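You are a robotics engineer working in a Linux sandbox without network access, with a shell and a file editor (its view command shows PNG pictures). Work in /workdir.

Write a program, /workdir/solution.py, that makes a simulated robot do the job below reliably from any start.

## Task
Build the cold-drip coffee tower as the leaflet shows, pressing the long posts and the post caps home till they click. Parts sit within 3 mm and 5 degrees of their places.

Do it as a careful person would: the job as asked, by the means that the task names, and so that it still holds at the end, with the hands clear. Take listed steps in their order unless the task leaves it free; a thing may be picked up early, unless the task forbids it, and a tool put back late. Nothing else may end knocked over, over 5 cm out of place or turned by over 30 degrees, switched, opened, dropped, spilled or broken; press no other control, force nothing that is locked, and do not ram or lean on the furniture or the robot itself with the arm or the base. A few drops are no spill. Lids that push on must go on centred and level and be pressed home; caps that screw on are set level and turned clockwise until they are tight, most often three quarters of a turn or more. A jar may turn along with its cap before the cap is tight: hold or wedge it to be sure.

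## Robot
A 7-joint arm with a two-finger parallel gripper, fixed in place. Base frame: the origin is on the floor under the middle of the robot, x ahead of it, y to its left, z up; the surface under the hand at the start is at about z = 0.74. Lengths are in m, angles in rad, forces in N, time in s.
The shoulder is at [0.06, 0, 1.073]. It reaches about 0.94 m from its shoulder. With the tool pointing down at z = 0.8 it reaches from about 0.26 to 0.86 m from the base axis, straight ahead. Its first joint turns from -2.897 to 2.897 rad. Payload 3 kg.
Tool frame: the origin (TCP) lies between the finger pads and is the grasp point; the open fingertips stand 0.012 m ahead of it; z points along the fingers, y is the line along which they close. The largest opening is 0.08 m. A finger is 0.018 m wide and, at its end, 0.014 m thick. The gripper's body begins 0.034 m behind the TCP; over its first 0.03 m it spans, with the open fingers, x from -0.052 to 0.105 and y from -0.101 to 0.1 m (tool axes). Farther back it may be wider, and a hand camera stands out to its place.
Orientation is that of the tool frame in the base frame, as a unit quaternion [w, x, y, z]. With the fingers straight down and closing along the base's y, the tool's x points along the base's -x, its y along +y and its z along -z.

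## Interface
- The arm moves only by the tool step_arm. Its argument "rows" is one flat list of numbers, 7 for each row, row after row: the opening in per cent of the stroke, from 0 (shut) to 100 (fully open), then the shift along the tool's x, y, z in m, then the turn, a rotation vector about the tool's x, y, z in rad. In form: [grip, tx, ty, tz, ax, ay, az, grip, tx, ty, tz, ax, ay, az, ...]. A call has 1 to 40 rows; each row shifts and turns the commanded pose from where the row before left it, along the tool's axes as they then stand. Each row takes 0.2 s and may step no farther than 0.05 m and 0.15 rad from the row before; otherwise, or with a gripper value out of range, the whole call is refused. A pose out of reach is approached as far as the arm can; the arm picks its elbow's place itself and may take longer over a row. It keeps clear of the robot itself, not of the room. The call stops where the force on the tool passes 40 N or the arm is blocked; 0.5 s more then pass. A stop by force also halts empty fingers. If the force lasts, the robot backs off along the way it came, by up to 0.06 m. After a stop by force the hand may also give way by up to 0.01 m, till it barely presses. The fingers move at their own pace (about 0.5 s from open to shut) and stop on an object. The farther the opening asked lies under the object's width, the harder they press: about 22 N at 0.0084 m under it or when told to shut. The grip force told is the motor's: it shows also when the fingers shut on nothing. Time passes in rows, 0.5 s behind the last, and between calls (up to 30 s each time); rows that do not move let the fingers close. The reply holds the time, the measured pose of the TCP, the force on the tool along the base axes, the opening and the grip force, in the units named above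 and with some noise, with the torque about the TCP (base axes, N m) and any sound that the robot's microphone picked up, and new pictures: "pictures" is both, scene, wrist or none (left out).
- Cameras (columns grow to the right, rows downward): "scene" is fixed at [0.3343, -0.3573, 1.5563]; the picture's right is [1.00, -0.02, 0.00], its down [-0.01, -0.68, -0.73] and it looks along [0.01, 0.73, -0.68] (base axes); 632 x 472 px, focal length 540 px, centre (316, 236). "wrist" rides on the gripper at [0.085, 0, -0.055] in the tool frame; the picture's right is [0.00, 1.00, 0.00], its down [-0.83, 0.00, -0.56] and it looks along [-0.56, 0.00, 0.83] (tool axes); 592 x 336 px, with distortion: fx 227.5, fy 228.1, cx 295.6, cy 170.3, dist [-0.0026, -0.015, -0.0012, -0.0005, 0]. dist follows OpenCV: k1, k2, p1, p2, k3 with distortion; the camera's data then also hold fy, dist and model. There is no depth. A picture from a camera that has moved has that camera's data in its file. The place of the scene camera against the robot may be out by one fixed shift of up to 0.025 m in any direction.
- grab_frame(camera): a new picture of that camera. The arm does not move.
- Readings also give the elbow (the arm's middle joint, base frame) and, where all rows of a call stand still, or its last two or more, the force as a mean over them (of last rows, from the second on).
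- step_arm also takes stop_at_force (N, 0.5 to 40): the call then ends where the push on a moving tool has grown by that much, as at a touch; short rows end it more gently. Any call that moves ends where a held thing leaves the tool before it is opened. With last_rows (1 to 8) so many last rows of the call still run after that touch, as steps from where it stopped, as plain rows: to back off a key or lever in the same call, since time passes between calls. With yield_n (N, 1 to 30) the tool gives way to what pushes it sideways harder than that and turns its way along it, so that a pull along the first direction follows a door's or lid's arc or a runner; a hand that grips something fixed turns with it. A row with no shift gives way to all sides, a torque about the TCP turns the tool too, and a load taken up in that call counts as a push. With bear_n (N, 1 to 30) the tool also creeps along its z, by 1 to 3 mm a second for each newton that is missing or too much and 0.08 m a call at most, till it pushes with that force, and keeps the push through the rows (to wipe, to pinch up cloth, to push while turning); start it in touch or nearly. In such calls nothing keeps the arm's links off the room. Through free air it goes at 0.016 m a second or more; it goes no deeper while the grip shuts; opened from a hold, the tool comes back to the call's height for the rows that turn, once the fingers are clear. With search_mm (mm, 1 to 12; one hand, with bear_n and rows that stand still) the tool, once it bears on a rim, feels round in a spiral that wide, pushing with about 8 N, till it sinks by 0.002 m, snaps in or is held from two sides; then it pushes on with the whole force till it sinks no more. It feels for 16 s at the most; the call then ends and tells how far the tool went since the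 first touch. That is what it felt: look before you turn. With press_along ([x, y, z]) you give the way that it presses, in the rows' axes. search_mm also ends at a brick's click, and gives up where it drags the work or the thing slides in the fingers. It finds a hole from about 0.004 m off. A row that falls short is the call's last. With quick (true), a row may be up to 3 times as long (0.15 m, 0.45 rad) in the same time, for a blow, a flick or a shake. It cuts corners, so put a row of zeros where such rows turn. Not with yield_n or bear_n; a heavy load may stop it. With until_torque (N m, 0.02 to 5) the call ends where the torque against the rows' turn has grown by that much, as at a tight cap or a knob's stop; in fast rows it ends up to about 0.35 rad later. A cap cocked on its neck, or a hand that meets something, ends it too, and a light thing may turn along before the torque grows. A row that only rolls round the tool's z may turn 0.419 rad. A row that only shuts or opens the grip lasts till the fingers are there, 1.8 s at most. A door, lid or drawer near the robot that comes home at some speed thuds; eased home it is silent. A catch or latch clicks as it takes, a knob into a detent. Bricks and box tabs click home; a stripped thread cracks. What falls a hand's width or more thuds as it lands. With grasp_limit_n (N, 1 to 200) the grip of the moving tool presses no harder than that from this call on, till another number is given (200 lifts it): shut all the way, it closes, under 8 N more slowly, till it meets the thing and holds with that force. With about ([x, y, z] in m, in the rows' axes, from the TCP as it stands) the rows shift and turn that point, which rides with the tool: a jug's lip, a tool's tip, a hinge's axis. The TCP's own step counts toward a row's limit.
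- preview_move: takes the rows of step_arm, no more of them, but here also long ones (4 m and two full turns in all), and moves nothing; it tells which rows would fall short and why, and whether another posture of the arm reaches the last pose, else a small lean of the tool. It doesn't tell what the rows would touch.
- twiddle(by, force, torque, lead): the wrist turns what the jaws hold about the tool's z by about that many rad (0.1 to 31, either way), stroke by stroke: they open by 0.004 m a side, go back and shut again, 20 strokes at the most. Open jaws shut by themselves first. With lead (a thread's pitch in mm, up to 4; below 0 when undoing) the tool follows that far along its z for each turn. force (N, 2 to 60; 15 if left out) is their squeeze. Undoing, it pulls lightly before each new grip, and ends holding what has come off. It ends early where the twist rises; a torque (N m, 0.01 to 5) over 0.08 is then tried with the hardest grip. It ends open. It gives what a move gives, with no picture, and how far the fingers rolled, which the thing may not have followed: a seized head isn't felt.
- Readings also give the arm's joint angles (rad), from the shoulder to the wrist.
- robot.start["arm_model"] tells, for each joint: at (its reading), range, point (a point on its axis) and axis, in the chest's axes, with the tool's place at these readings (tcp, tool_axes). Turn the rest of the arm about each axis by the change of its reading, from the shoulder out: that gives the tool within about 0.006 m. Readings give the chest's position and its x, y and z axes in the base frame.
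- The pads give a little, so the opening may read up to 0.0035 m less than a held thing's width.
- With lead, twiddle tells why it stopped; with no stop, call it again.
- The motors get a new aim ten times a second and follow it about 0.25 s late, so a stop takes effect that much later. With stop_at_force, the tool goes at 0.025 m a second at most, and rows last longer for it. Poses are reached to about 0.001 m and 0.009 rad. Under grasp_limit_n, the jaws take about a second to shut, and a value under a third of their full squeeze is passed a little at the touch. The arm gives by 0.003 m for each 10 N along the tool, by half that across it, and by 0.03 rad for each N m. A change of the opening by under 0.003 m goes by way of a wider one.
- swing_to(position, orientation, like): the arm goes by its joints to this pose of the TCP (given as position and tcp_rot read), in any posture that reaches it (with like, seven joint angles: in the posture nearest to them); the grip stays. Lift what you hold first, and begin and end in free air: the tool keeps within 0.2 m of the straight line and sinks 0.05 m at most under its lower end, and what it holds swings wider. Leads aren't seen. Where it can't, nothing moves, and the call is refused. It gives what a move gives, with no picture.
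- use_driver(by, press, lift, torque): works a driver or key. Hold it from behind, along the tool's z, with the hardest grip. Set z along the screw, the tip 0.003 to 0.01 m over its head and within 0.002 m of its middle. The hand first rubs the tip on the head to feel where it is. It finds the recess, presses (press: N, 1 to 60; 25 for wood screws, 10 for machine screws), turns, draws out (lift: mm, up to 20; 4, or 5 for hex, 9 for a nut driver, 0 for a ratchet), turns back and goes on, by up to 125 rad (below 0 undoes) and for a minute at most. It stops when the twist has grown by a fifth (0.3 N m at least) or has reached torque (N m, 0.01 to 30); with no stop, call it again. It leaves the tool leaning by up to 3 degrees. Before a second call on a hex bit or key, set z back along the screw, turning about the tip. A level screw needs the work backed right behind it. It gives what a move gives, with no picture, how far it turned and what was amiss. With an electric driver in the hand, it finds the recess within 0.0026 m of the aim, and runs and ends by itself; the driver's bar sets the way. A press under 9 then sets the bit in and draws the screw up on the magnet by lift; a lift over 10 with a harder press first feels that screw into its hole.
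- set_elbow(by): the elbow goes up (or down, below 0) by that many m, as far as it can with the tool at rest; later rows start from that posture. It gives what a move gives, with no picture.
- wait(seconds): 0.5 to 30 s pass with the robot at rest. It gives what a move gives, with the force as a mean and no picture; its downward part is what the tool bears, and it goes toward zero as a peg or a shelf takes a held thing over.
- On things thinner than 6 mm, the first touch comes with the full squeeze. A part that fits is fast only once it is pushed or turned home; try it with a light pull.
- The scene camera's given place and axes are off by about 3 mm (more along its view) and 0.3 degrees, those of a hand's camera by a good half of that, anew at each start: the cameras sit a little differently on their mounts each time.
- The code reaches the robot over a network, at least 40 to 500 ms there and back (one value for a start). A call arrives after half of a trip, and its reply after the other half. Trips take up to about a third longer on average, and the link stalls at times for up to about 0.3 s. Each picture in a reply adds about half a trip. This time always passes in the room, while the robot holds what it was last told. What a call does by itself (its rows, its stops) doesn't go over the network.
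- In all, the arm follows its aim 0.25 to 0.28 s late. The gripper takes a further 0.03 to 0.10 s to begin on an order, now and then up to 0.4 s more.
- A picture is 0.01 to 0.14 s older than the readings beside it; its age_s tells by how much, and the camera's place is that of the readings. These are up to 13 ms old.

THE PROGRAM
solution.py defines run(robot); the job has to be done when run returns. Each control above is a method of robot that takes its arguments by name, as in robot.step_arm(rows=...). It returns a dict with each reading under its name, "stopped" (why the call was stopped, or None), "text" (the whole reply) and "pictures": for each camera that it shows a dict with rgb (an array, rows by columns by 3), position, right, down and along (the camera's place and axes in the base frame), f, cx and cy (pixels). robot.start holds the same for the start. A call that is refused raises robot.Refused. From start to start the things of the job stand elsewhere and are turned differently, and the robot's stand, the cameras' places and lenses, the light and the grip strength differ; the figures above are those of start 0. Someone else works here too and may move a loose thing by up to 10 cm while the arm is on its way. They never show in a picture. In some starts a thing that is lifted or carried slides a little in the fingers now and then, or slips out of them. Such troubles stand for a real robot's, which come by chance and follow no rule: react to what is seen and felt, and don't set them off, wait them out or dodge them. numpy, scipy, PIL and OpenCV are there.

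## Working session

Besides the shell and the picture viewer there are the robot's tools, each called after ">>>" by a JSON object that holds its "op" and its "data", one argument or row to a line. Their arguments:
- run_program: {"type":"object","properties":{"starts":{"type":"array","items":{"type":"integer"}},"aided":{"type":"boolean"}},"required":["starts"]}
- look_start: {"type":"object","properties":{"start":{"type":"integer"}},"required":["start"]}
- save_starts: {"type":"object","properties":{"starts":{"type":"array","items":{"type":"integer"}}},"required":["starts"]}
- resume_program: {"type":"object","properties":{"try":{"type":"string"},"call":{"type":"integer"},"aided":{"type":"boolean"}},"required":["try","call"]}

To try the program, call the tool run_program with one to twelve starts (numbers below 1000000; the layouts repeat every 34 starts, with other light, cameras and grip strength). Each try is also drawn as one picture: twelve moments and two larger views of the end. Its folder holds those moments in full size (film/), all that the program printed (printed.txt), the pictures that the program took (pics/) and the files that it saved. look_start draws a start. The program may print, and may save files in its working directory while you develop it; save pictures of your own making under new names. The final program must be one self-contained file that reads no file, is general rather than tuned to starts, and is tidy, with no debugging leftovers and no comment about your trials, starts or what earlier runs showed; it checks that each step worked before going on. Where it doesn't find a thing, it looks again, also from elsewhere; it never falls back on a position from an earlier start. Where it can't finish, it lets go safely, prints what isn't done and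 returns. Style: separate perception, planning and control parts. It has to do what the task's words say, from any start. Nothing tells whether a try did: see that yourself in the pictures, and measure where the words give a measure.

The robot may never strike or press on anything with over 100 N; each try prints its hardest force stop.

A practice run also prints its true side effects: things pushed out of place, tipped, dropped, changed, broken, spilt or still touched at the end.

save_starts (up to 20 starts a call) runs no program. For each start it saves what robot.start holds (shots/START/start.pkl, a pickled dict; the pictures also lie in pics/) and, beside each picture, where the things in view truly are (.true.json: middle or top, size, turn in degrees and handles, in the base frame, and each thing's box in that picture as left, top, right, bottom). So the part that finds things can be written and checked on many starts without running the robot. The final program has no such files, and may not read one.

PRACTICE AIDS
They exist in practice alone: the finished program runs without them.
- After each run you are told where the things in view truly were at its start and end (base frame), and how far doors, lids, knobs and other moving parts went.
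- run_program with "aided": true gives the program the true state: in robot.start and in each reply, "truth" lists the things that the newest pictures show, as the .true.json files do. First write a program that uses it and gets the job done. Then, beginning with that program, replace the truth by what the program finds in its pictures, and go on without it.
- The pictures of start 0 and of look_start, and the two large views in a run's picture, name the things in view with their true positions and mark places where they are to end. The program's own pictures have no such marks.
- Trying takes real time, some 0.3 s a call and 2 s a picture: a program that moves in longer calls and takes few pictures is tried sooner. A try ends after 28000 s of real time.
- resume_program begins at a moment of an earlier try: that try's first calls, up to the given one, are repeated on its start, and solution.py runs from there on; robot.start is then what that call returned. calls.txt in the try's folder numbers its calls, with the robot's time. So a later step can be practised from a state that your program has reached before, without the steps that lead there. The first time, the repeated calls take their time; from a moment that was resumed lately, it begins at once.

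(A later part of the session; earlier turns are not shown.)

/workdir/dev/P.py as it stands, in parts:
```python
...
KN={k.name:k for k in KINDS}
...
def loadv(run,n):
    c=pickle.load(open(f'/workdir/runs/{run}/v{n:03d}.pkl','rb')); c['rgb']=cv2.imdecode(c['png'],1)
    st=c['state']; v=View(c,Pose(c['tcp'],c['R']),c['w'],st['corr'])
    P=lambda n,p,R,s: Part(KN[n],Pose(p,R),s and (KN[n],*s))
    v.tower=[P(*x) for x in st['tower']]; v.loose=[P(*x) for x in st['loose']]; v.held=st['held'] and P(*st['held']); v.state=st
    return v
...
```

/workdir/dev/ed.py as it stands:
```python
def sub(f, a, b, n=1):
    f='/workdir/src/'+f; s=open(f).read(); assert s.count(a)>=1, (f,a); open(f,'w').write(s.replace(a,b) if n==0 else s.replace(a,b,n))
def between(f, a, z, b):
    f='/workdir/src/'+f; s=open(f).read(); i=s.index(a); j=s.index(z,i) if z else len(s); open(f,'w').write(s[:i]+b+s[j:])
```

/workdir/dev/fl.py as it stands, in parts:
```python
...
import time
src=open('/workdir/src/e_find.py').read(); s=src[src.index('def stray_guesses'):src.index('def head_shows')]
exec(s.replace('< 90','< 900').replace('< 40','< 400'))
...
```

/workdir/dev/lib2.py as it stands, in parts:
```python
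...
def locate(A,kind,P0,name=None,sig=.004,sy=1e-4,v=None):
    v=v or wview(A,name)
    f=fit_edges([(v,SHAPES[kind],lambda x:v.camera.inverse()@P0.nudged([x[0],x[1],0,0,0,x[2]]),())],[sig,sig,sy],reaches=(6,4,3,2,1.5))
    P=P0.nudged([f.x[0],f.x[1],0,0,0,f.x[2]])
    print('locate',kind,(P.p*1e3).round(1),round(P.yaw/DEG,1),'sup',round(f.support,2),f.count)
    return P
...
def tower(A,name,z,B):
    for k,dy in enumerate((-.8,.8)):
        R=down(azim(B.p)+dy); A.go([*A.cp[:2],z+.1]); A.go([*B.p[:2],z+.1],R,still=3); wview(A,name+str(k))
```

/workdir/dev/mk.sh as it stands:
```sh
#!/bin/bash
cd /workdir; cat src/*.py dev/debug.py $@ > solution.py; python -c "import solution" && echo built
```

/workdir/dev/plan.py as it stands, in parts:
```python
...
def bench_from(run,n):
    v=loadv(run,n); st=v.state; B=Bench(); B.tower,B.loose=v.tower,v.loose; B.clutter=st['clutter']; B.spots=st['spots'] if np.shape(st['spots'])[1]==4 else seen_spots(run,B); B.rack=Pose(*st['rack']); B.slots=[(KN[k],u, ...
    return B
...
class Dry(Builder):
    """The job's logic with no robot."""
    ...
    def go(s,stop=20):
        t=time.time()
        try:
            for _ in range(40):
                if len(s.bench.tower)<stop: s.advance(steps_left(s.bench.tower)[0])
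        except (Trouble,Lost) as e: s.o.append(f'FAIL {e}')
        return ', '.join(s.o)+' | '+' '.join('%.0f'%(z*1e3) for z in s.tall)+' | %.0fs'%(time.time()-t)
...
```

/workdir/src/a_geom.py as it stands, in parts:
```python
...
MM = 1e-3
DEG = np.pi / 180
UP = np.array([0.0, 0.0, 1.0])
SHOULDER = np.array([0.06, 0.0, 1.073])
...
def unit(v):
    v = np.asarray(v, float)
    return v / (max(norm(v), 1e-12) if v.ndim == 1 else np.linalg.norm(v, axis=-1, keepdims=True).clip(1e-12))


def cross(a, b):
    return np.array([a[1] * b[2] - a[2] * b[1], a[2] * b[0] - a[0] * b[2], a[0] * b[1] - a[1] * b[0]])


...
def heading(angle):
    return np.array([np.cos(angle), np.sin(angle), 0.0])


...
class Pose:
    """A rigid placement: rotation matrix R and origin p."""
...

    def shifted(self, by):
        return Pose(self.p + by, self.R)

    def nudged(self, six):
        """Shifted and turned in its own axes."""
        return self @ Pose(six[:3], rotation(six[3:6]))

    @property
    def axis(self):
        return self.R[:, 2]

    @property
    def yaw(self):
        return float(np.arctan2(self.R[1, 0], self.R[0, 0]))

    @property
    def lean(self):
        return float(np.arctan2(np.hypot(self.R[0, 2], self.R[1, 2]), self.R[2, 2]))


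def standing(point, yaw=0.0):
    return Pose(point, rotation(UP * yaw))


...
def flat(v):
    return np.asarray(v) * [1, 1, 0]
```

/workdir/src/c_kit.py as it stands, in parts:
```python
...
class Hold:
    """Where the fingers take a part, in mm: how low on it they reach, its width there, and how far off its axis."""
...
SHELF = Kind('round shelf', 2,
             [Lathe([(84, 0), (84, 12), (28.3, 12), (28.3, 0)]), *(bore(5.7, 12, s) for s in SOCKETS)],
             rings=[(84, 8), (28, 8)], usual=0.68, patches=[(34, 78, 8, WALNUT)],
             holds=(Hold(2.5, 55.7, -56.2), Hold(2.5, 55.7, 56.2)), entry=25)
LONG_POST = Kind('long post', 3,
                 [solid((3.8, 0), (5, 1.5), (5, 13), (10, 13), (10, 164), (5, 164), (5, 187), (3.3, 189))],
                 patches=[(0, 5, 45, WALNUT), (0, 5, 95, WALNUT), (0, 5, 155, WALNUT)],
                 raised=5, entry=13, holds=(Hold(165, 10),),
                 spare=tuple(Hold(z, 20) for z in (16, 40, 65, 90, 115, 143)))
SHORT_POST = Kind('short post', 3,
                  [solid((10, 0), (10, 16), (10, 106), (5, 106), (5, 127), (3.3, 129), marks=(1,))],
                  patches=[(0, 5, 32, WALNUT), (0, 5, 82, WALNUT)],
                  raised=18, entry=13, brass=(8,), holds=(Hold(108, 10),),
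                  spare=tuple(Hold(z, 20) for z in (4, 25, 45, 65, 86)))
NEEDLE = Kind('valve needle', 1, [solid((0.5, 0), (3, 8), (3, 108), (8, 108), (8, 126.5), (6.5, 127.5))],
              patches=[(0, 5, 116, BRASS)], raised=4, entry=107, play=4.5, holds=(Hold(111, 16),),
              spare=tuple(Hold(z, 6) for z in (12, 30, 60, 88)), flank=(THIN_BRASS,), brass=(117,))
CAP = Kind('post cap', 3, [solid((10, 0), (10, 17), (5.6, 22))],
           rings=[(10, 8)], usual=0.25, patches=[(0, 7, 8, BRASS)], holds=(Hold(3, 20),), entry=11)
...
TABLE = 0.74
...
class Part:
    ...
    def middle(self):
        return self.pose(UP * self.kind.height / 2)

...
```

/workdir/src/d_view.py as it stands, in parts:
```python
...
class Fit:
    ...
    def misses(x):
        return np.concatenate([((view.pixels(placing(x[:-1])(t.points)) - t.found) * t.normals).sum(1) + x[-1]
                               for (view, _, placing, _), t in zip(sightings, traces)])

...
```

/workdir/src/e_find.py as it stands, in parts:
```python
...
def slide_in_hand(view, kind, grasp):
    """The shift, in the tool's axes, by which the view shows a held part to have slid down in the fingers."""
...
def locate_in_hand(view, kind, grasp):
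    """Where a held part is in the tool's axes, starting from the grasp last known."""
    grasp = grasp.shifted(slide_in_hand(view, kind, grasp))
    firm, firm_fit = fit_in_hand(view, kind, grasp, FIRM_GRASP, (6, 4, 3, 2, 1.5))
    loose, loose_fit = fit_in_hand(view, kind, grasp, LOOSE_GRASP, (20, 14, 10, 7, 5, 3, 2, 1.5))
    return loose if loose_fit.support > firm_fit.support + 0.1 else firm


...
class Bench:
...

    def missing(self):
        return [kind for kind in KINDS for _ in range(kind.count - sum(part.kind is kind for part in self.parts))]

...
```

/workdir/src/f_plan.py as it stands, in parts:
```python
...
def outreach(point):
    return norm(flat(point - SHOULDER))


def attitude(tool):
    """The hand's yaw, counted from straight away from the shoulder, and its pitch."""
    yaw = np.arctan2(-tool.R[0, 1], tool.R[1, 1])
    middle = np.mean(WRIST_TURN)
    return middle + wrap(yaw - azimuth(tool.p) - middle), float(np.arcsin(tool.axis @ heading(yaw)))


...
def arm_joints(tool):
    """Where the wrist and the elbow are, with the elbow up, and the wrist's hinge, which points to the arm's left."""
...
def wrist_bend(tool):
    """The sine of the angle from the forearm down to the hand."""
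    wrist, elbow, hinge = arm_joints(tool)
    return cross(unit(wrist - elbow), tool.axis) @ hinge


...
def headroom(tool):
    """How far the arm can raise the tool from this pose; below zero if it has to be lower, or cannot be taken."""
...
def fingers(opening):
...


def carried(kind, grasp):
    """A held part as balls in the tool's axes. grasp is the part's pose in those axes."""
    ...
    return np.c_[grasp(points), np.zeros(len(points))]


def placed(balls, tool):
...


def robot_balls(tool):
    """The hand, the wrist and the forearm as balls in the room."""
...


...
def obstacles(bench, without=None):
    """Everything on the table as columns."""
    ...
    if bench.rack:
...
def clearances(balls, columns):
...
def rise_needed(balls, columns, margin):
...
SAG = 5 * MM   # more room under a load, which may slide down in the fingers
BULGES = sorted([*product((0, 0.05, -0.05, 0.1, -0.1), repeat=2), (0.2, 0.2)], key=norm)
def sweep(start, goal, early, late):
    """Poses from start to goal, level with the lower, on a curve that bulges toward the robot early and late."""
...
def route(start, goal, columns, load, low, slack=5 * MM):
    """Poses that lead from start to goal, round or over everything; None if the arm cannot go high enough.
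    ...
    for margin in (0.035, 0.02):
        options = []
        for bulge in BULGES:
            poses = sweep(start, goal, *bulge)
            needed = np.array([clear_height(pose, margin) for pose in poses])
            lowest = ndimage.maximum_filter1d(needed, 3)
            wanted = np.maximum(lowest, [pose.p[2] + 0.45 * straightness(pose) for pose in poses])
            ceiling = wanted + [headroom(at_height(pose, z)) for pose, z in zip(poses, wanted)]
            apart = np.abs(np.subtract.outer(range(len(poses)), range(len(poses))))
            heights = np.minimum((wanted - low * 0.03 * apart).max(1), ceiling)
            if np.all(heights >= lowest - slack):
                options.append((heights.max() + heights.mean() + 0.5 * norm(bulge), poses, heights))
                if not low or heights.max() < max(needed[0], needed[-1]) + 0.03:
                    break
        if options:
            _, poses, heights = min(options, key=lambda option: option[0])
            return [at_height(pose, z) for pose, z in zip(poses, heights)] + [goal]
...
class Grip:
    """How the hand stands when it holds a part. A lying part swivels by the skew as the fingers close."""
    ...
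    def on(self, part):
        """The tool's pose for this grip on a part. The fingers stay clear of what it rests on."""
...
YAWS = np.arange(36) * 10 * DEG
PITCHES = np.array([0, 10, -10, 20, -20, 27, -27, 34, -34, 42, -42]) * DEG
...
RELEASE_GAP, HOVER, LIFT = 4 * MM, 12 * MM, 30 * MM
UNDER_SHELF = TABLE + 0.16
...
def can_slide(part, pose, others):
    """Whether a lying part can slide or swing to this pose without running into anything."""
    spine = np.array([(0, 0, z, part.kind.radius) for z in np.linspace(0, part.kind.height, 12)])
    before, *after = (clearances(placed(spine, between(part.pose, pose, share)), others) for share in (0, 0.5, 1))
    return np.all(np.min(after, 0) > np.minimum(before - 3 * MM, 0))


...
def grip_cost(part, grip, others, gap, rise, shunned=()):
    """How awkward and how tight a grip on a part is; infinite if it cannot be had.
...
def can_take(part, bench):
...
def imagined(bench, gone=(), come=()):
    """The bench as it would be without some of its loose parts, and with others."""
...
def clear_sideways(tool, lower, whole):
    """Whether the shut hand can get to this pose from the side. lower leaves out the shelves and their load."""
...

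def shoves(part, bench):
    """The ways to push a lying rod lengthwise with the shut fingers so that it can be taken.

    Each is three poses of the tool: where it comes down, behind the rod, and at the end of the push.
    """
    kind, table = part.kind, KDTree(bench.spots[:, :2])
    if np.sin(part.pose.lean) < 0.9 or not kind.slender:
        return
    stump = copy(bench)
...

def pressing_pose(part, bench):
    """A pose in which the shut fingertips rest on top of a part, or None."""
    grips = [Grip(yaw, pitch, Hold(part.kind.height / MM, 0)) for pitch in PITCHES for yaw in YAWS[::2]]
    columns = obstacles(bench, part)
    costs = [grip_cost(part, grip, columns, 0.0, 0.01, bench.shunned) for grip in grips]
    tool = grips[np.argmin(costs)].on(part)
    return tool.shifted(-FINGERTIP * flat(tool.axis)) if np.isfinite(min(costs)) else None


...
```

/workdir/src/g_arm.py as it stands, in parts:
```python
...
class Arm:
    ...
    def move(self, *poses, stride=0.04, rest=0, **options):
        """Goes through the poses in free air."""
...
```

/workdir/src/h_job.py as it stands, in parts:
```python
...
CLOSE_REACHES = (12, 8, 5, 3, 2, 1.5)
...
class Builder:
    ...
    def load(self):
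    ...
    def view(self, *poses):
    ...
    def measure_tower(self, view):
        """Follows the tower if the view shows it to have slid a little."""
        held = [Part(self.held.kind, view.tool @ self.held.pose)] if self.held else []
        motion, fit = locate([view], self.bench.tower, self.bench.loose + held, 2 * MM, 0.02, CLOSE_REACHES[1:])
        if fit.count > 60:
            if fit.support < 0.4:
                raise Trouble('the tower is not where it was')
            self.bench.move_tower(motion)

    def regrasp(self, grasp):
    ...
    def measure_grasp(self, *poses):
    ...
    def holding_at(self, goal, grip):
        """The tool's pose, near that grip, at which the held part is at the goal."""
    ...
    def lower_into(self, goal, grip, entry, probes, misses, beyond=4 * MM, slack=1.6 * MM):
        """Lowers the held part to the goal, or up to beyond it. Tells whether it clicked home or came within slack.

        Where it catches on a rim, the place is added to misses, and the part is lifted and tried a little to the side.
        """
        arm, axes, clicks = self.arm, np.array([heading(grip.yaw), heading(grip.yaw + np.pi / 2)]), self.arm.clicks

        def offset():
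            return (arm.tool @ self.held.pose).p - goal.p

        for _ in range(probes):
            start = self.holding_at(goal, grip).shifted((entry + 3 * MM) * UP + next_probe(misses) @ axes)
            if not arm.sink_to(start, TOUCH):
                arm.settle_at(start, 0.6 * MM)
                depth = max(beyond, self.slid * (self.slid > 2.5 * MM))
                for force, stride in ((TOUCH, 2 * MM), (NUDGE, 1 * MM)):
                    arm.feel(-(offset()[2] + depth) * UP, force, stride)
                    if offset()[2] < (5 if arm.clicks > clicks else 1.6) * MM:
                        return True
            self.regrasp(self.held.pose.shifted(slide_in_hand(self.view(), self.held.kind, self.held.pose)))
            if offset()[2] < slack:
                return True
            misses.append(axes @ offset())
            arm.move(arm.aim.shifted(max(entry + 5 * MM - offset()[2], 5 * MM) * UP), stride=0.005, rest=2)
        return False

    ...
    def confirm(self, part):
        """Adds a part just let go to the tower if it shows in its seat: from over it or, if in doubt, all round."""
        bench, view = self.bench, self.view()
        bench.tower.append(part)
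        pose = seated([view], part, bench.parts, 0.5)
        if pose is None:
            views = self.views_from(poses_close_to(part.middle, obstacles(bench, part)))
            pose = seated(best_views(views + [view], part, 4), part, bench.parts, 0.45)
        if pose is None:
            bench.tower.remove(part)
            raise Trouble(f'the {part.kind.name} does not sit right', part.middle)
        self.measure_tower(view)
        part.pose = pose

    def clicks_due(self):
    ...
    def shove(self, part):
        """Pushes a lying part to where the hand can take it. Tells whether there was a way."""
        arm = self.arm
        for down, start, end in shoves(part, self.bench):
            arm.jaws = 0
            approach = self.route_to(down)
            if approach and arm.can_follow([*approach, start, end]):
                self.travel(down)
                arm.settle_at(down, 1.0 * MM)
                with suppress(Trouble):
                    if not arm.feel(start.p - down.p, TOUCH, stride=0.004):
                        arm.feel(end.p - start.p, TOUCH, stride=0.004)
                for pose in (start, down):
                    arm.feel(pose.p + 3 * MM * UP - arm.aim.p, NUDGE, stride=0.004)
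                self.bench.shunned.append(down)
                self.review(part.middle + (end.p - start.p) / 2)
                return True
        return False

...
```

```bash
cd /workdir && cp -r src src_041 && cat dev/ed.py dev/plan.py && cd dev && cat > /tmp/e.py <<'E'
from ed import *
sub('e_find','''    """Where a held part is in the tool's axes, starting from the grasp last known."""
''','''    """Where a held part is in the tool's axes, starting from the grasp last known.

    A large change has to fit clearly better, most of all for the needle, whose thin tip is easily missed.
    """
''')
sub('e_find','''    return loose if loose_fit.support > firm_fit.support + 0.1 else firm''',
'''    return loose if loose_fit.support > firm_fit.support + (0.25 if kind is NEEDLE else 0.1) else firm''')
sub('e_find','''    def missing(self):
''','''    @property
    def steady(self):
        """The tower without any short posts on top of it, for they rock until a shelf holds them."""
        return self.tower[:1 + max(index for index, part in enumerate(self.tower) if part.kind is not SHORT_POST)]

    def missing(self):
''')
sub('h_job','''        motion, fit = locate([view], self.bench.tower, self.bench.loose + held, 2 * MM, 0.02, CLOSE_REACHES[1:])
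''','''        others = [part for part in self.bench.parts + held if part not in self.bench.steady]
        motion, fit = locate([view], self.bench.steady, others, 2 * MM, 0.02, CLOSE_REACHES[1:])
''')
sub('h_job','''        self.measure_tower(view)
        part.pose = pose
''','''        if part.kind not in (LONG_POST, SHORT_POST):   # a loose post shows its lean, not its place
            part.pose = pose
        self.measure_tower(view)
''')
E
echo
```

```text
def sub(f, a, b, n=1):
    f='/workdir/src/'+f; s=open(f).read(); assert s.count(a)>=1, (f,a); open(f,'w').write(s.replace(a,b) if n==0 else s.replace(a,b,n))
def between(f, a, z, b):
    f='/workdir/src/'+f; s=open(f).read(); i=s.index(a); j=s.index(z,i) if z else len(s); open(f,'w').write(s[:i]+b+s[j:])
import sys,time; sys.path.insert(0,'/workdir/dev')
from P import *
import os
def hull_spots(B):
    C=Chart([],B.tower[0].pose.p,.7); C.laid=lambda *a:(np.zeros((C.size,C.size)),np.zeros((C.size,C.size))); return C.table_points(B.parts)
def seen_spots(run,B):
    corr=loadv(run,20).state['corr']; V=[loadv(run,n) for n in list(range(7))+list(range(7,17,2))+[17,18,19]]
    for v in V: v.camera=v.given.nudged(corr)
    return Chart(V,B.tower[0].pose.p,.7).table_points(loadv(run,20).tower+loadv(run,20).loose)
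def bench_of(s):
    f=f'/workdir/dev/bench/{s%34}.pkl'
    T=fulltruth(s); B=Bench(); b=T['tower base'][0]; B.tower=[Part(BASE,standing(b.p,b.yaw+90*DEG))]
    B.rack=standing(flat(T['short post'][1].p)+UP*TABLE,T['short post'][1].yaw); B.loose=racked(B.rack,RACK_SLOTS)
    for k in KINDS[1:]:
        if not k.raised: B.loose+=[Part(k,standing(P.p,P.yaw+90*DEG)) for P in T[k.name]]
    if os.path.exists(f):
        d=pickle.load(open(f,'rb')); B.clutter=d['clutter']; B.loose=[p for p in B.loose if p.kind is not CAP]+[Part(CAP,standing(p)) for n,p in d['parts'] if n=='post cap']
    B.spots=hull_spots(B)
    while sum(p.kind is CAP for p in B.loose)<3: B.loose.append(Part(CAP,standing(free_poses(Part(CAP,Pose()),[Pose()],B,1)[0].p)))
    return B
def bench_from(run,n):
    v=loadv(run,n); st=v.state; B=Bench(); B.tower,B.loose=v.tower,v.loose; B.clutter=st['clutter']; B.spots=st['spots'] if np.shape(st['spots'])[1]==4 else seen_spots(run,B); B.rack=Pose(*st['rack']); B.slots=[(KN[k],u,w) for k,u,w in st['slots']]
    return B
def nm(k): return k.name[:2]+k.name.split()[1][:2]
class Dry(Builder):
    """The job's logic with no robot."""
    def __init__(s,B): s.bench=B; s.changed=True; s.held=None; s.o=[]; s.arm=type('A',(),dict(clicks=99))(); s.tall=[]
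    def choose(s,ways): return next(iter(ways),None)
    def take(s,way):
        s.bench.remove(way.part); s.way=way; g=way.path[0].inverse()@way.part.pose
        top=max((p@g).p[2] for p in way.path)-TABLE; s.tall.append(top) if way.part.kind is LONG_POST else 0
        s.tag=f'{nm(way.part.kind)}:{way.take.pitch/DEG:.0f}'+(f'>{way.put.pitch/DEG:.0f}h{way.take.hold.height:.0f}' if not way.part.upright else '')+f'/{way.cost:.0f}'
    def set_down(s,goal,grip,slot=None): s.bench.add(Part(s.way.part.kind,goal)); s.o.append(('LAY ' if goal.lean>1 else 'STAND ')+s.tag)
    def fit(s,step,way):
        s.bench.tower.append(Part(step.kind,way.goal.shifted(-step.drop*MM*UP)))
        if abs(way.take.pitch)>.4 or way.cost>25 or not way.part.upright: s.o.append(s.tag)
    def shove(s,part):
        for _,tool,end in shoves(part,s.bench):
            shift=end.p-tool.p
            s.o.append('SHOVE %.0f pitch %.0f'%(norm(shift)*1e3,attitude(tool)[1]/DEG)); part.pose=part.pose.shifted(shift-unit(shift)*.018); s.changed=True; return True
        return False
    def review(s,p): s.changed=True
    def search(s): pass
    def press(s,*a): pass
    def secure(s): pass
    def go(s,stop=20):
        t=time.time()
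        try:
            for _ in range(40):
                if len(s.bench.tower)<stop: s.advance(steps_left(s.bench.tower)[0])
        except (Trouble,Lost) as e: s.o.append(f'FAIL {e}')
        return ', '.join(s.o)+' | '+' '.join('%.0f'%(z*1e3) for z in s.tall)+' | %.0fs'%(time.time()-t)
if __name__=='__main__':
  for s in map(int,sys.argv[1:]):
    B=bench_of(s); print(s,'r%.2f'%outreach(B.tower[0].pose.p),Dry(B).go(),flush=True)
```

```bash
cd /workdir/dev && cat > /tmp/e.py <<'E'
from ed import *
sub('e_find.py','''    """Where a held part is in the tool's axes, starting from the grasp last known."""
''','''    """Where a held part is in the tool's axes, starting from the grasp last known.

    A large change has to fit clearly better, most of all for the needle, whose thin tip is easily missed.
    """
''')
sub('e_find.py','''    return loose if loose_fit.support > firm_fit.support + 0.1 else firm''',
'''    return loose if loose_fit.support > firm_fit.support + (0.25 if kind is NEEDLE else 0.1) else firm''')
sub('e_find.py','''    def missing(self):
''','''    @property
    def steady(self):
        """The tower without any short posts on top of it, for they rock until a shelf holds them."""
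        return self.tower[:1 + max(index for index, part in enumerate(self.tower) if part.kind is not SHORT_POST)]

    def missing(self):
''')
sub('h_job.py','''        motion, fit = locate([view], self.bench.tower, self.bench.loose + held, 2 * MM, 0.02, CLOSE_REACHES[1:])
''','''        others = [part for part in self.bench.parts + held if part not in self.bench.steady]
        motion, fit = locate([view], self.bench.steady, others, 2 * MM, 0.02, CLOSE_REACHES[1:])
''')
sub('h_job.py','''        self.measure_tower(view)
        part.pose = pose
''','''        self.measure_tower(view)
        if part.kind not in (LONG_POST, SHORT_POST):   # a post that shows beside its seat only leans in it
            part.pose = pose
''')
sub('h_job.py','''            self.regrasp(self.held.pose.shifted(slide_in_hand(self.view(), self.held.kind, self.held.pose)))
            if offset()[2] < slack:
                return True
            misses.append(axes @ offset())
            arm.move(arm.aim.shifted(max(entry + 5 * MM - offset()[2], 5 * MM) * UP), stride=0.005, rest=2)
''','''            if self.held.kind is SHELF:   # it is held by one side, so a touch tips it in the fingers
                self.measure_grasp()
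            else:
                self.regrasp(self.held.pose.shifted(slide_in_hand(self.view(), self.held.kind, self.held.pose)))
            if offset()[2] < slack:
                return True
            misses.append(axes @ offset())
            clear = flat(offset()) + (max(entry, offset()[2]) + 5 * MM) * UP
            arm.move(self.holding_at(goal, grip).shifted(clear), stride=0.005, rest=2)
''')
between('f_plan.py','def shoves(part, bench):','def pressing_pose','''def shoving_lines(part, tower):
    """The directions to push a part in, and how far it reaches behind its middle.

    A lying rod is pushed lengthwise, and anything stout past the tower and away from it.
    """
    if part.kind.slender:
        sides = (1, -1) if np.sin(part.pose.lean) > 0.9 else ()
        return [side * unit(flat(part.pose.axis)) for side in sides], part.kind.height / 2
    outward = np.arctan2(*(part.middle - tower[0].pose.p)[1::-1])
    return [heading(outward + turn * DEG) for turn in (65, -65, 90, -90)], part.kind.radius


def shoves(part, bench):
    """The ways to push a part over the table with the shut fingers so that it can be taken.

    Each is three poses of the tool: where it comes down, behind the part, and at the end of the push.
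    """
    (lines, extent), table = shoving_lines(part, bench.tower), KDTree(bench.spots[:, :2])
    stump = copy(bench)
    stump.tower = [other for other in bench.tower if other.pose.p[2] < UNDER_SHELF]
    lower, whole, with_part = obstacles(stump, part), obstacles(bench, part), obstacles(bench)
    grips = [Grip(yaw, pitch, Hold(3.5, 0)) for pitch in np.arange(-42, 43, 7) * DEG for yaw in YAWS]
    for length, ahead in product(np.arange(20, 140, 15) * MM, lines):
        moved = Part(part.kind, part.pose.shifted(length * ahead))
        off, nearest = table.query((moved.middle + 0.03 * ahead)[:2])
        if (bench.spots[nearest, 3] - off < 0.03 or not can_slide(part, moved.pose, lower)
                or not can_take(moved, imagined(bench, gone=[part], come=[moved]))):
            continue
        behind = flat(part.middle) + TABLE * UP - (extent + 0.03) * ahead
        outward = cross(UP, ahead) * np.sign(cross(UP, ahead) @ (behind - bench.tower[0].pose.p))
        for out in (0.005, 0.03, 0.06):
            spot = Part(CAP, standing(behind + out * outward))
            costs = [grip_cost(spot, grip, with_part, 0, 0.04, bench.shunned) for grip in grips]
            for index in np.argsort(costs)[:np.isfinite(costs).sum()]:
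                down = grips[index].on(spot)
                start = down.shifted((0.005 * part.kind.slender - out) * outward)
                end = start.shifted((length + 0.018) * ahead)
                if all(clear_sideways(between(start, pose, share), lower, whole)
                       for pose in (end, down) for share in np.linspace(1, 0, 10)):
                    yield down, start, end
                    break


''')
sub('h_job.py','"""Pushes a lying part to where','"""Pushes a part to where')
sub('f_plan.py','"""Whether a lying part can slide or swing','"""Whether a part can slide or swing')
E
PYTHONPATH=. python /tmp/e.py && grep -n "TROUBLE\|CHECK\|TAKE post\|ADD\|TAKE" ../runs/041_start151/log.txt | sed -n 14,32p | cut -c1-170
cat > /tmp/a.py <<'E'
from plan import *
import glob
n=len(glob.glob('/workdir/runs/041_start151/v*.pkl'))-1
B=bench_from('041_start151',n)
st=pickle.load(open('/workdir/runs/041_start151/state_end.pkl','rb'))
B.loose=[Part(KN[n],Pose(p,R),s and (KN[n],*s)) for n,p,R,s in st['loose']]
print([(p.kind.name,p.pose.p) for p in B.loose], B.tower[0].pose.p)
print(Dry(B).go())
E
PYTHONPATH=. OMP_NUM_THREADS=1 python /tmp/a.py
```

```text
170:TAKE short post call 251 t 566 at [549.5 356.   18. ] lean 0 pitch 0->0 turn 58->2 hold 108 skew 0 cost 1.0 goal [249.9 409.4 185.7] lean 0
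184:TAKE short post call 271 t 606 at [572.6 305.   18. ] lean 0 pitch 0->0 turn 64->27 hold 108 skew 0 cost 1.1 goal [319.4 318.4 185.7] lean 0
198:TAKE short post call 289 t 644 at [595.8 254.1  18. ] lean 0 pitch 0->0 turn 69->-17 hold 108 skew 0 cost 1.1 goal [363.3 423.7 185.7] lean 0
212:TAKE round shelf call 307 t 682 at [-65.5 632.1   0. ] lean 0 pitch 0->0 turn -43->27 hold -56 skew 0 cost 0.4 goal [310.8 384.1 291.3] lean 0
227:TAKE post cap call 328 t 730 at [440.2 334.    0. ] lean 0 pitch -42->-42 turn -71->-28 hold 3 skew 0 cost 31.8 goal [250.2 410.4 301.5] lean 0
243:TAKE post cap call 347 t 773 at [485.7 374.    0. ] lean 0 pitch -34->-34 turn -91->77 hold 3 skew 0 cost 32.0 goal [320.2 320.6 301.5] lean 0
245:  TROUBLE ('the post cap is not where it was',) call 351
247:  CHECK views [83, 84, 85] at [486.9 372.3  50.1] missing ['post cap']
251:TAKE post cap call 364 t 840 at [524.3 197.1   0. ] lean 0 pitch 10->10 turn -73->43 hold 3 skew 0 cost 9.1 goal [363.9 426.2 301.5] lean 0
267:  TROUBLE ('the hand cannot get at the post cap',) call 384
271:  CHECK views [93, 94, 95] at [407.5 331.7  11. ] missing ['post cap']
276:  TROUBLE ('the hand cannot get at the post cap',) call 396
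280:  CHECK views [99, 100, 101] at [407.4 331.6  11. ] missing ['post cap']
285:  TROUBLE ('the hand cannot get at the post cap',) call 408
289:  CHECK views [105, 106, 107] at [407.7 331.6  11. ] missing ['post cap']
294:  TROUBLE ('the hand cannot get at the post cap',) call 421
298:  CHECK views [111, 112, 113] at [407.7 331.5  11. ] missing ['post cap']
303:  TROUBLE ('the hand cannot get at the post cap',) call 434
307:  CHECK views [117, 118, 119] at [407.6 331.5  11. ] missing ['post cap']Traceback (most recent call last):
  File "/tmp/a.py", line 1, in <module>
    from plan import *
  File "/workdir/dev/plan.py", line 2, in <module>
    from P import *
  File "/workdir/dev/P.py", line 3, in <module>
    exec(compile(_src,'all','exec'))
    ~~~~^^^^^^^^^^^^^^^^^^^^^^^^^^^^
  File "all", line 11, in <module>
    for t in traces:
    ^^^^^^
ModuleNotFoundError: No module named 'cv2'
```

```bash
cd /workdir/dev && echo $PYTHONPATH; PYTHONPATH=.:$PYTHONPATH OMP_NUM_THREADS=1 python /tmp/a.py
```

```text
[('valve needle', array([0.62, 0.21, 0.74])), ('flask lid', array([0.06, 0.74, 0.74])), ('water flask', array([0.54, 0.09, 0.74])), ('post cap', array([0.41, 0.33, 0.74]))] [0.31 0.38 0.74]
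FAIL the hand cannot get at the post cap |  | 27s
```

```bash
cd /workdir/dev && cat > /tmp/a.py <<'E'
from plan import *
import glob
n=len(glob.glob('/workdir/runs/041_start151/v*.pkl'))-1
B=bench_from('041_start151',n)
st=pickle.load(open('/workdir/runs/041_start151/state_end.pkl','rb'))
B.loose=[Part(KN[n],Pose(p,R),s and (KN[n],*s)) for n,p,R,s in st['loose']]
cap=B.loose[-1]; c=B.tower[0].pose.p
S=2000; im=np.full((900,1000,3),255,'uint8'); px=lambda p:(int(400+(p[0]-c[0])*S),int(400-(p[1]-c[1])*S))
for x,y,t,r in obstacles(B): cv2.circle(im,px((x,y)),int(r*S),(0,0,0) if t>.8 else (200,150,0),1)
cols=obstacles(B,cap)
for dx in np.arange(-.02,.2,.0125):
  for dy in np.arange(-.2,.1,.0125):
    q=Part(CAP,standing(c+[dx,dy,0]))
    if np.hypot(dx,dy)>.095 and np.hypot(dx,dy)<.17:
        cv2.circle(im,px(q.pose.p),4,(0,180,0) if can_take(q,imagined(B,[cap],[q])) else (0,0,255),-1)
cv2.line(im,px(c),px(SHOULDER),(255,0,0)); cv2.imwrite('/workdir/view/a.png',im)
E
time PYTHONPATH=.:$PYTHONPATH OMP_NUM_THREADS=1 python /tmp/a.py
```

```text
real	0m21.738s
user	0m21.639s
sys	0m0.028s
```

View /workdir/view/a.png

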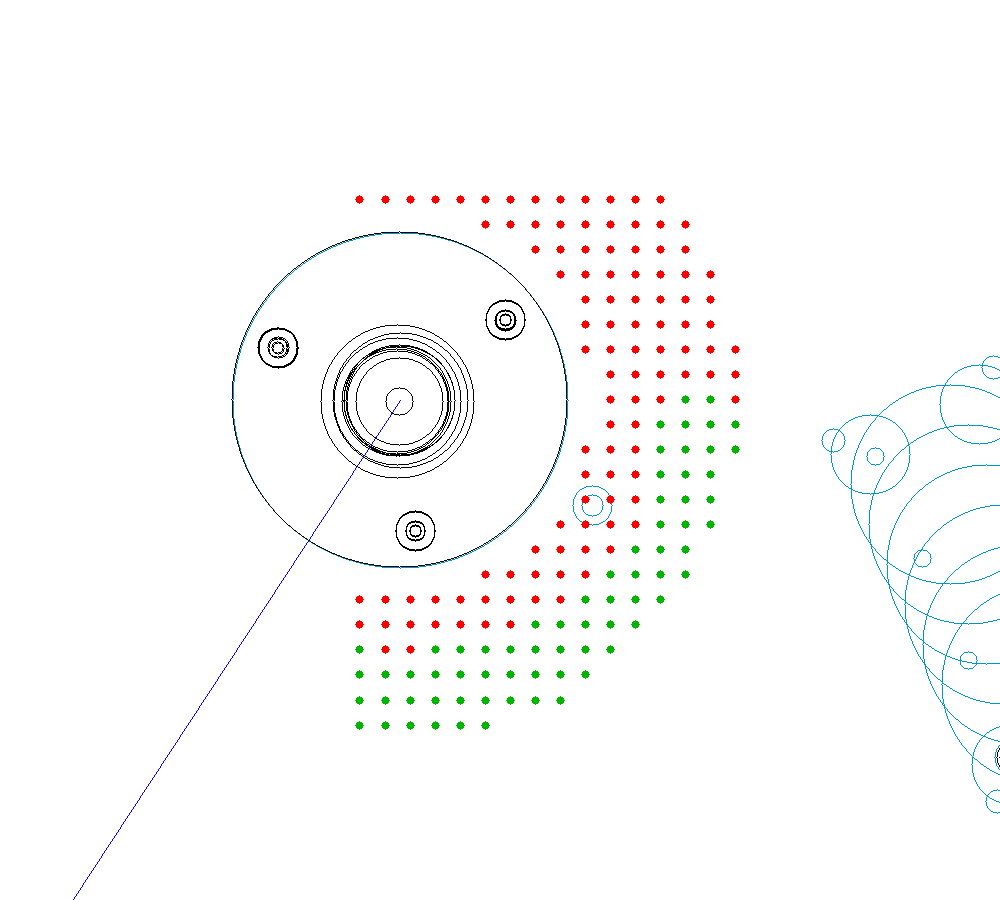

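```bash
cd /workdir/dev && cat > /tmp/a.py <<'E'
from plan import *
import glob
n=len(glob.glob('/workdir/runs/041_start151/v*.pkl'))-1
B=bench_from('041_start151',n)
st=pickle.load(open('/workdir/runs/041_start151/state_end.pkl','rb'))
B.loose=[Part(KN[n],Pose(p,R),s and (KN[n],*s)) for n,p,R,s in st['loose']]
cap=B.loose[-1]; c=B.tower[0].pose.p
stump = copy(B); stump.tower = [o for o in B.tower if o.pose.p[2] < UNDER_SHELF]
lower, whole = obstacles(stump, cap), obstacles(B, cap)
R=[]
for pitch in PITCHES:
  for yaw in YAWS:
    g=Grip(yaw,pitch,CAP.holds[0]); tool=g.on(cap); body=robot_balls(tool.shifted(LIFT*UP)); high=body[body[:,2]+body[:,3]>UNDER_SHELF]
    cost=grip_cost(cap,g,lower,9*MM,.04)
    if np.isfinite(cost): R.append((round(clearances(high,whole).min()*1e3),round(clearances(body,whole).min()*1e3),round(cost,1),round(pitch/DEG),round(attitude(tool)[0]/DEG)))
for r in sorted(R)[::-1][:14]: print(*r)
E
time PYTHONPATH=.:$PYTHONPATH OMP_NUM_THREADS=1 python /tmp/a.py
```

```text
0 0 13.0 -42 -94
0 0 9.2 -42 -84
0 0 8.8 -42 -64
0 0 8.2 -42 -74
-4 -4 10.6 -42 -54
-15 -15 6.3 -34 -74
-16 -16 7.1 -34 -64
-17 -17 7.5 -34 -84
-19 -19 9.4 -34 -94
-21 -21 9.1 -34 -54
-44 -44 13.5 -27 -64
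-44 -44 11.7 -27 -74
-44 -44 7.3 27 116
-44 -44 6.4 27 106
real	0m0.608s
user	0m0.579s
sys	0m0.028s
```

```bash
cd /workdir/dev && cat > /tmp/a.py <<'E'
from plan import *
import glob
n=len(glob.glob('/workdir/runs/041_start151/v*.pkl'))-1
B=bench=bench_from('041_start151',n)
st=pickle.load(open('/workdir/runs/041_start151/state_end.pkl','rb'))
B.loose=[Part(KN[n],Pose(p,R),s and (KN[n],*s)) for n,p,R,s in st['loose']]
part=cap=B.loose[-1]; c=B.tower[0].pose.p
(lines, extent), table = shoving_lines(part, bench.tower), KDTree(bench.spots[:, :2])
stump = copy(B); stump.tower = [o for o in B.tower if o.pose.p[2] < UNDER_SHELF]
lower, whole,with_part = obstacles(stump, cap), obstacles(B, cap),obstacles(B)
grips = [Grip(yaw, pitch, Hold(3.5, 0)) for pitch in np.arange(-42, 43, 7) * DEG for yaw in YAWS]
for length,ahead in product((.05,.08),lines):
        moved = Part(part.kind, part.pose.shifted(length * ahead))
        off, nearest = table.query((moved.middle + 0.03 * ahead)[:2])
        print(length,ahead,bench.spots[nearest, 3] - off,can_slide(part, moved.pose, lower),can_take(moved, imagined(bench, gone=[part], come=[moved])))
        behind = flat(part.middle) + TABLE * UP - (extent + 0.03) * ahead
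        outward = cross(UP, ahead) * np.sign(cross(UP, ahead) @ (behind - bench.tower[0].pose.p))
        for out in (0.005, 0.03, 0.06):
            spot = Part(CAP, standing(behind + out * outward))
            costs = [grip_cost(spot, grip, with_part, 0, 0.04, bench.shunned) for grip in grips]
            R=[]
            for index in np.argsort(costs)[:np.isfinite(costs).sum()]:
                down = grips[index].on(spot)
                start = down.shifted((- out) * outward)
                end = start.shifted((length + 0.018) * ahead)
                C=[]
                for tool in [between(start, pose, share) for pose in (end, down) for share in np.linspace(1, 0, 10)]:
                    body = robot_balls(tool); high = body[body[:, 2] + body[:, 3] > UNDER_SHELF]
                    C.append([clearances(placed(fingers(0), tool), lower).min(),clearances(body, lower).min(), clearances(high, whole).min()])
                C=np.array(C)*1e3; R.append((C.min(),C.min(0),C.argmin(0),grips[index].pitch/DEG,attitude(down)[0]/DEG))
            if R: print('    ',out,len(R),*max(R,key=lambda r:r[0])[1:])
E
time PYTHONPATH=.:$PYTHONPATH OMP_NUM_THREADS=1 python /tmp/a.py
```

```text
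0.05 [0.81 0.59 0.  ] 0.09119677903105565 True True
     0.06 18 [ 0.89 13.76  6.3 ] [ 9 18  8] -42.0 -86.49106835980382
0.05 [-0.06 -1.    0.  ] 0.16807581477588873 True True
     0.03 1 [  0.    13.21 -14.58] [6 9 9] -42.0 -94.19454947601224
     0.06 2 [  0.    12.32 -14.58] [ 6 10  9] -42.0 -91.87948132214522
0.05 [0.48 0.88 0.  ] 0.08529990767319537 True False
     0.03 7 [ 8.52 15.76  3.49] [2 9 0] -42.0 -78.49531102488442
     0.06 28 [ 8.52 13.63  3.49] [ 2 10  0] -42.0 -75.0920615199785
0.05 [-0.48 -0.88  0.  ] 0.1594905805732293 True False
     0.03 4 [10.72 16.59  3.15] [ 6 10  7] -42.0 -71.86402037275383
     0.06 2 [ 5.85  0.32 -3.06] [ 4 13  9] -42.0 -98.8541766796082
0.08 [0.81 0.59 0.  ] 0.06983532100218617 True True
     0.06 18 [ 0.89 13.49  6.33] [9 0 8] -42.0 -86.49106835980382
0.08 [-0.06 -1.    0.  ] 0.14516399160048174 True True
     0.03 1 [  0.    13.21 -14.58] [7 9 9] -42.0 -94.19454947601224
     0.06 2 [  0.    12.32 -14.58] [ 7 10  9] -42.0 -91.87948132214522
0.08 [0.48 0.88 0.  ] 0.06273600755367514 True False
     0.03 7 [ 8.57 15.76  2.83] [4 9 1] -42.0 -78.49531102488442
     0.06 28 [ 8.57 13.63  2.83] [ 4 10  1] -42.0 -75.0920615199785
0.08 [-0.48 -0.88  0.  ] 0.12290287225117401 True True
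     0.03 4 [10.75 15.07  3.19] [7 1 7] -42.0 -71.86402037275383
     0.06 2 [ 5.88  0.32 -3.06] [ 6 13  9] -42.0 -98.8541766796082
real	0m7.454s
user	0m7.357s
sys	0m0.033s
```

```bash
cd /workdir/dev && sed -i 's/np.arange(-42, 43, 7) \* DEG for yaw in YAWS\]/np.arange(-49, 43, 7) * DEG for yaw in YAWS]/; s/for turn in (65, -65, 90, -90)\]/for turn in (75, -75, 90, -90)]/' ../src/f_plan.py && cat > /tmp/a.py <<'E'
from plan import *
import glob
n=len(glob.glob('/workdir/runs/041_start151/v*.pkl'))-1
st=pickle.load(open('/workdir/runs/041_start151/state_end.pkl','rb'))
for ang,r in [(None,0),(-150,.105),(-100,.11),(-60,.11),(10,.12),(60,.13),(120,.12),(170,.11)][int(sys.argv[1])::2]:
    B=bench_from('041_start151',n)
    B.loose=[Part(KN[n],Pose(p,R),s and (KN[n],*s)) for n,p,R,s in st['loose']]
    if ang is not None: B.loose[-1].pose=standing(B.tower[0].pose.p+r*heading(ang*DEG))
    print(ang,r,Dry(B).go(),flush=True)
E
time (for k in 0 1; do PYTHONPATH=.:$PYTHONPATH OMP_NUM_THREADS=1 python /tmp/a.py $k & done; wait)
```

```text
None 0 SHOVE 68 pitch -49, poca:-42/29 |  | 5s
-150 0.105 SHOVE 83 pitch 21 |  | 6s
-60 0.11 SHOVE 68 pitch -49, poca:27/16 |  | 5s
-100 0.11 FAIL the hand cannot get at the post cap |  | 20s
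60 0.13 FAIL the hand cannot get at the post cap |  | 27s
170 0.11 SHOVE 53 pitch 28, poca:27/20 |  | 6s
10 0.12 FAIL the hand cannot get at the post cap |  | 28s
120 0.12 SHOVE 38 pitch -49, poca:27/22 |  | 4s
real	0m56.934s
user	1m38.830s
sys	0m0.075s
```

```bash
cd /workdir/dev && cat > /tmp/e.py <<'E'
from ed import *
between('f_plan.py','def shoving_lines','def shoves','''def shoving_lines(part, bench):
    """The directions to push a part in, and how far it reaches behind its middle.

    A lying rod is pushed lengthwise, and a low part that the hand cannot take is pushed past the tower.
    """
    if part.kind.slender and np.sin(part.pose.lean) > 0.9:
        return [side * unit(flat(part.pose.axis)) for side in (1, -1)], part.kind.height / 2
    if part.kind.height > 0.03 or can_take(part, bench):
        return [], 0.0
    outward = np.arctan2(*(part.middle - bench.tower[0].pose.p)[1::-1])
    return [heading(outward + turn * DEG) for turn in (75, -75, 90, -90)], part.kind.radius


''')
sub('f_plan.py','shoving_lines(part, bench.tower), KDTree','shoving_lines(part, bench), KDTree')
E
PYTHONPATH=.:$PYTHONPATH python /tmp/e.py && PYTHONPATH=.:$PYTHONPATH OMP_NUM_THREADS=1 timeout 12 python /tmp/a.py 0; cat > /tmp/c.py <<'E'
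from plan import *
v=loadv('041_start156',29); B=bench_from('041_start156',29)
t=v.tool
for dz in (-.03,0,.03,.06,.09): 
    p=t.shifted(dz*UP); print(dz,headroom(p),wrist_bend(p))
load=np.vstack([fingers(.01),carried(v.held.kind,v.held.pose)])
print(rise_needed(robot_balls(t),obstacles(B),.02),rise_needed(placed(load,t.shifted(-SAG*UP)),obstacles(B),.02))
c=obstacles(B); cl=clearances(placed(load,t),c); print(np.c_[c,cl][cl<.025]*1e3)
E
PYTHONPATH=.:$PYTHONPATH OMP_NUM_THREADS=1 python /tmp/c.py; grep -n "TAKE long" ../runs/041_start156/log.txt | cut -c1-150; grep -l "no clear way" ../runs/0[34]*/log.txt
```

```text
None 0 SHOVE 68 pitch -49, poca:-42/29 |  | 5s
-0.03 0.03440354837430065 0.9973059055037011
0 0.0044035506802716645 0.9999700321617875
0.03 -0.025596448151058132 0.9992060661124936
0.06 -0.05559644745667461 0.9965847878382545
0.09 -0.08559644710446171 0.9921821648360062
0.0 0.007721021683566125
[[689.2  357.61 758.    50.    21.26]
 [710.89 353.96 758.    50.    17.3 ]
 [732.59 350.3  758.    50.    17.28]
 [754.28 346.65 758.    50.    17.28]
 [788.85 371.25 758.    20.    17.28]]
3:TAKE long post call 41 t 109 at [640.6 394.2   5. ] lean 0 pitch 0->0 turn -14->-3 hold 165 skew 0 cost 1.4 goal [423.2 556.7  12.5] lean 0
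21:TAKE long post call 66 t 180 at [699.8 384.2   5. ] lean 0 pitch 0->0 turn -11->3 hold 165 skew 0 cost 1.4 goal [534.3 583.7  12.5] lean 0
39:TAKE long post call 89 t 226 at [758.9 374.3   5. ] lean 0 pitch 0->0 turn 2->37 hold 165 skew 0 cost 1.9 goal [501.9 474.1  12.5] lean 0
54:TAKE long post call 112 t 319 at [758.9 374.3   5. ] lean 0 pitch 0->0 turn 62->37 hold 165 skew 0 cost 2.1 goal [501.9 474.1  12.5] lean 0
../runs/031_start72/log.txt
../runs/032_start77/log.txt
../runs/034_start92/log.txt
../runs/034_start98/log.txt
../runs/038_start112/log.txt
../runs/041_start156/log.txt
```

```bash
cd /workdir/dev && cat >> /tmp/c.py <<'E'
print('---')
for bulge in BULGES[:1]:
    poses=sweep(t,t.shifted([-.001,0,-.005]),*bulge)
    for p in poses: print(p.p,headroom(p),rise_needed(robot_balls(p),c,.02),rise_needed(placed(load,p.shifted(-SAG*UP)),c,.02))
print(route(t,t.shifted([-.001,0,-.005]),c,load,True))
rb=robot_balls(t); cl=clearances(rb,c); print(np.c_[c,cl][cl<.03]*1e3)
print(attitude(t), outreach(arm_joints(t)[0]))
E
PYTHONPATH=.:$PYTHONPATH OMP_NUM_THREADS=1 python /tmp/c.py | sed -n '/---/,$p' | cut -c1-200; sed -n 95,101p ../runs/041_start156/calls.txt | cut -c1-260
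```

```text
---
[0.76 0.37 0.95] 0.0044035506802716645 0.0 0.007721021683566125
[0.76 0.37 0.95] 0.012750153117340624 0.0 0.01272072883056417
[0.76 0.37 0.95] 0.01602437277891361 0.0 0.01272102168356613
[<P.Pose object at 0x7f85491e8a70>, <P.Pose object at 0x7f85491e8cb0>, <P.Pose object at 0x7f85491e8e30>, <P.Pose object at 0x7f85491e1f70>]
[]
(np.float64(0.040809817152381744), -0.006313491700003948) 0.7062053405498497
95 237.8 s step_arm
96 239.0 s step_arm
97 241.2 s step_arm
98 256.4 s step_arm
99 257.6 s step_arm
100 259.5 s step_arm
101 260.5 s step_arm
```

```bash
cd /workdir/dev && cat > /tmp/e.py <<'E'
from ed import *
sub('f_plan.py','''            apart = np.abs(np.subtract.outer(range(len(poses))''','''            ceiling[0] = max(ceiling[0], start.p[2])
            apart = np.abs(np.subtract.outer(range(len(poses))''')
E
PYTHONPATH=.:$PYTHONPATH python /tmp/e.py; cd ..; cat src/*.py > /tmp/final.py; python dev/unused.py; awk 'length>120' /tmp/final.py; bash dev/mk.sh; (OMP_NUM_THREADS=1 python dev/plan.py 15 17 19 & OMP_NUM_THREADS=1 python dev/plan.py 20 3 16; wait)
```

```text
unused def run
Counter({115: 37, 120: 8})
built
20 r0.69  | 47 47 47 | 8s
15 r0.46 STAND fuli:0/1, poca:-34/30 | 47 172 47 | 13s
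3 r0.64  | 47 47 47 | 8s
17 r0.62  | 47 47 47 | 8s
16 r0.73  | 47 47 47 | 9s
19 r0.49 STAND fuli:-20/5 | 47 47 47 | 11s
```

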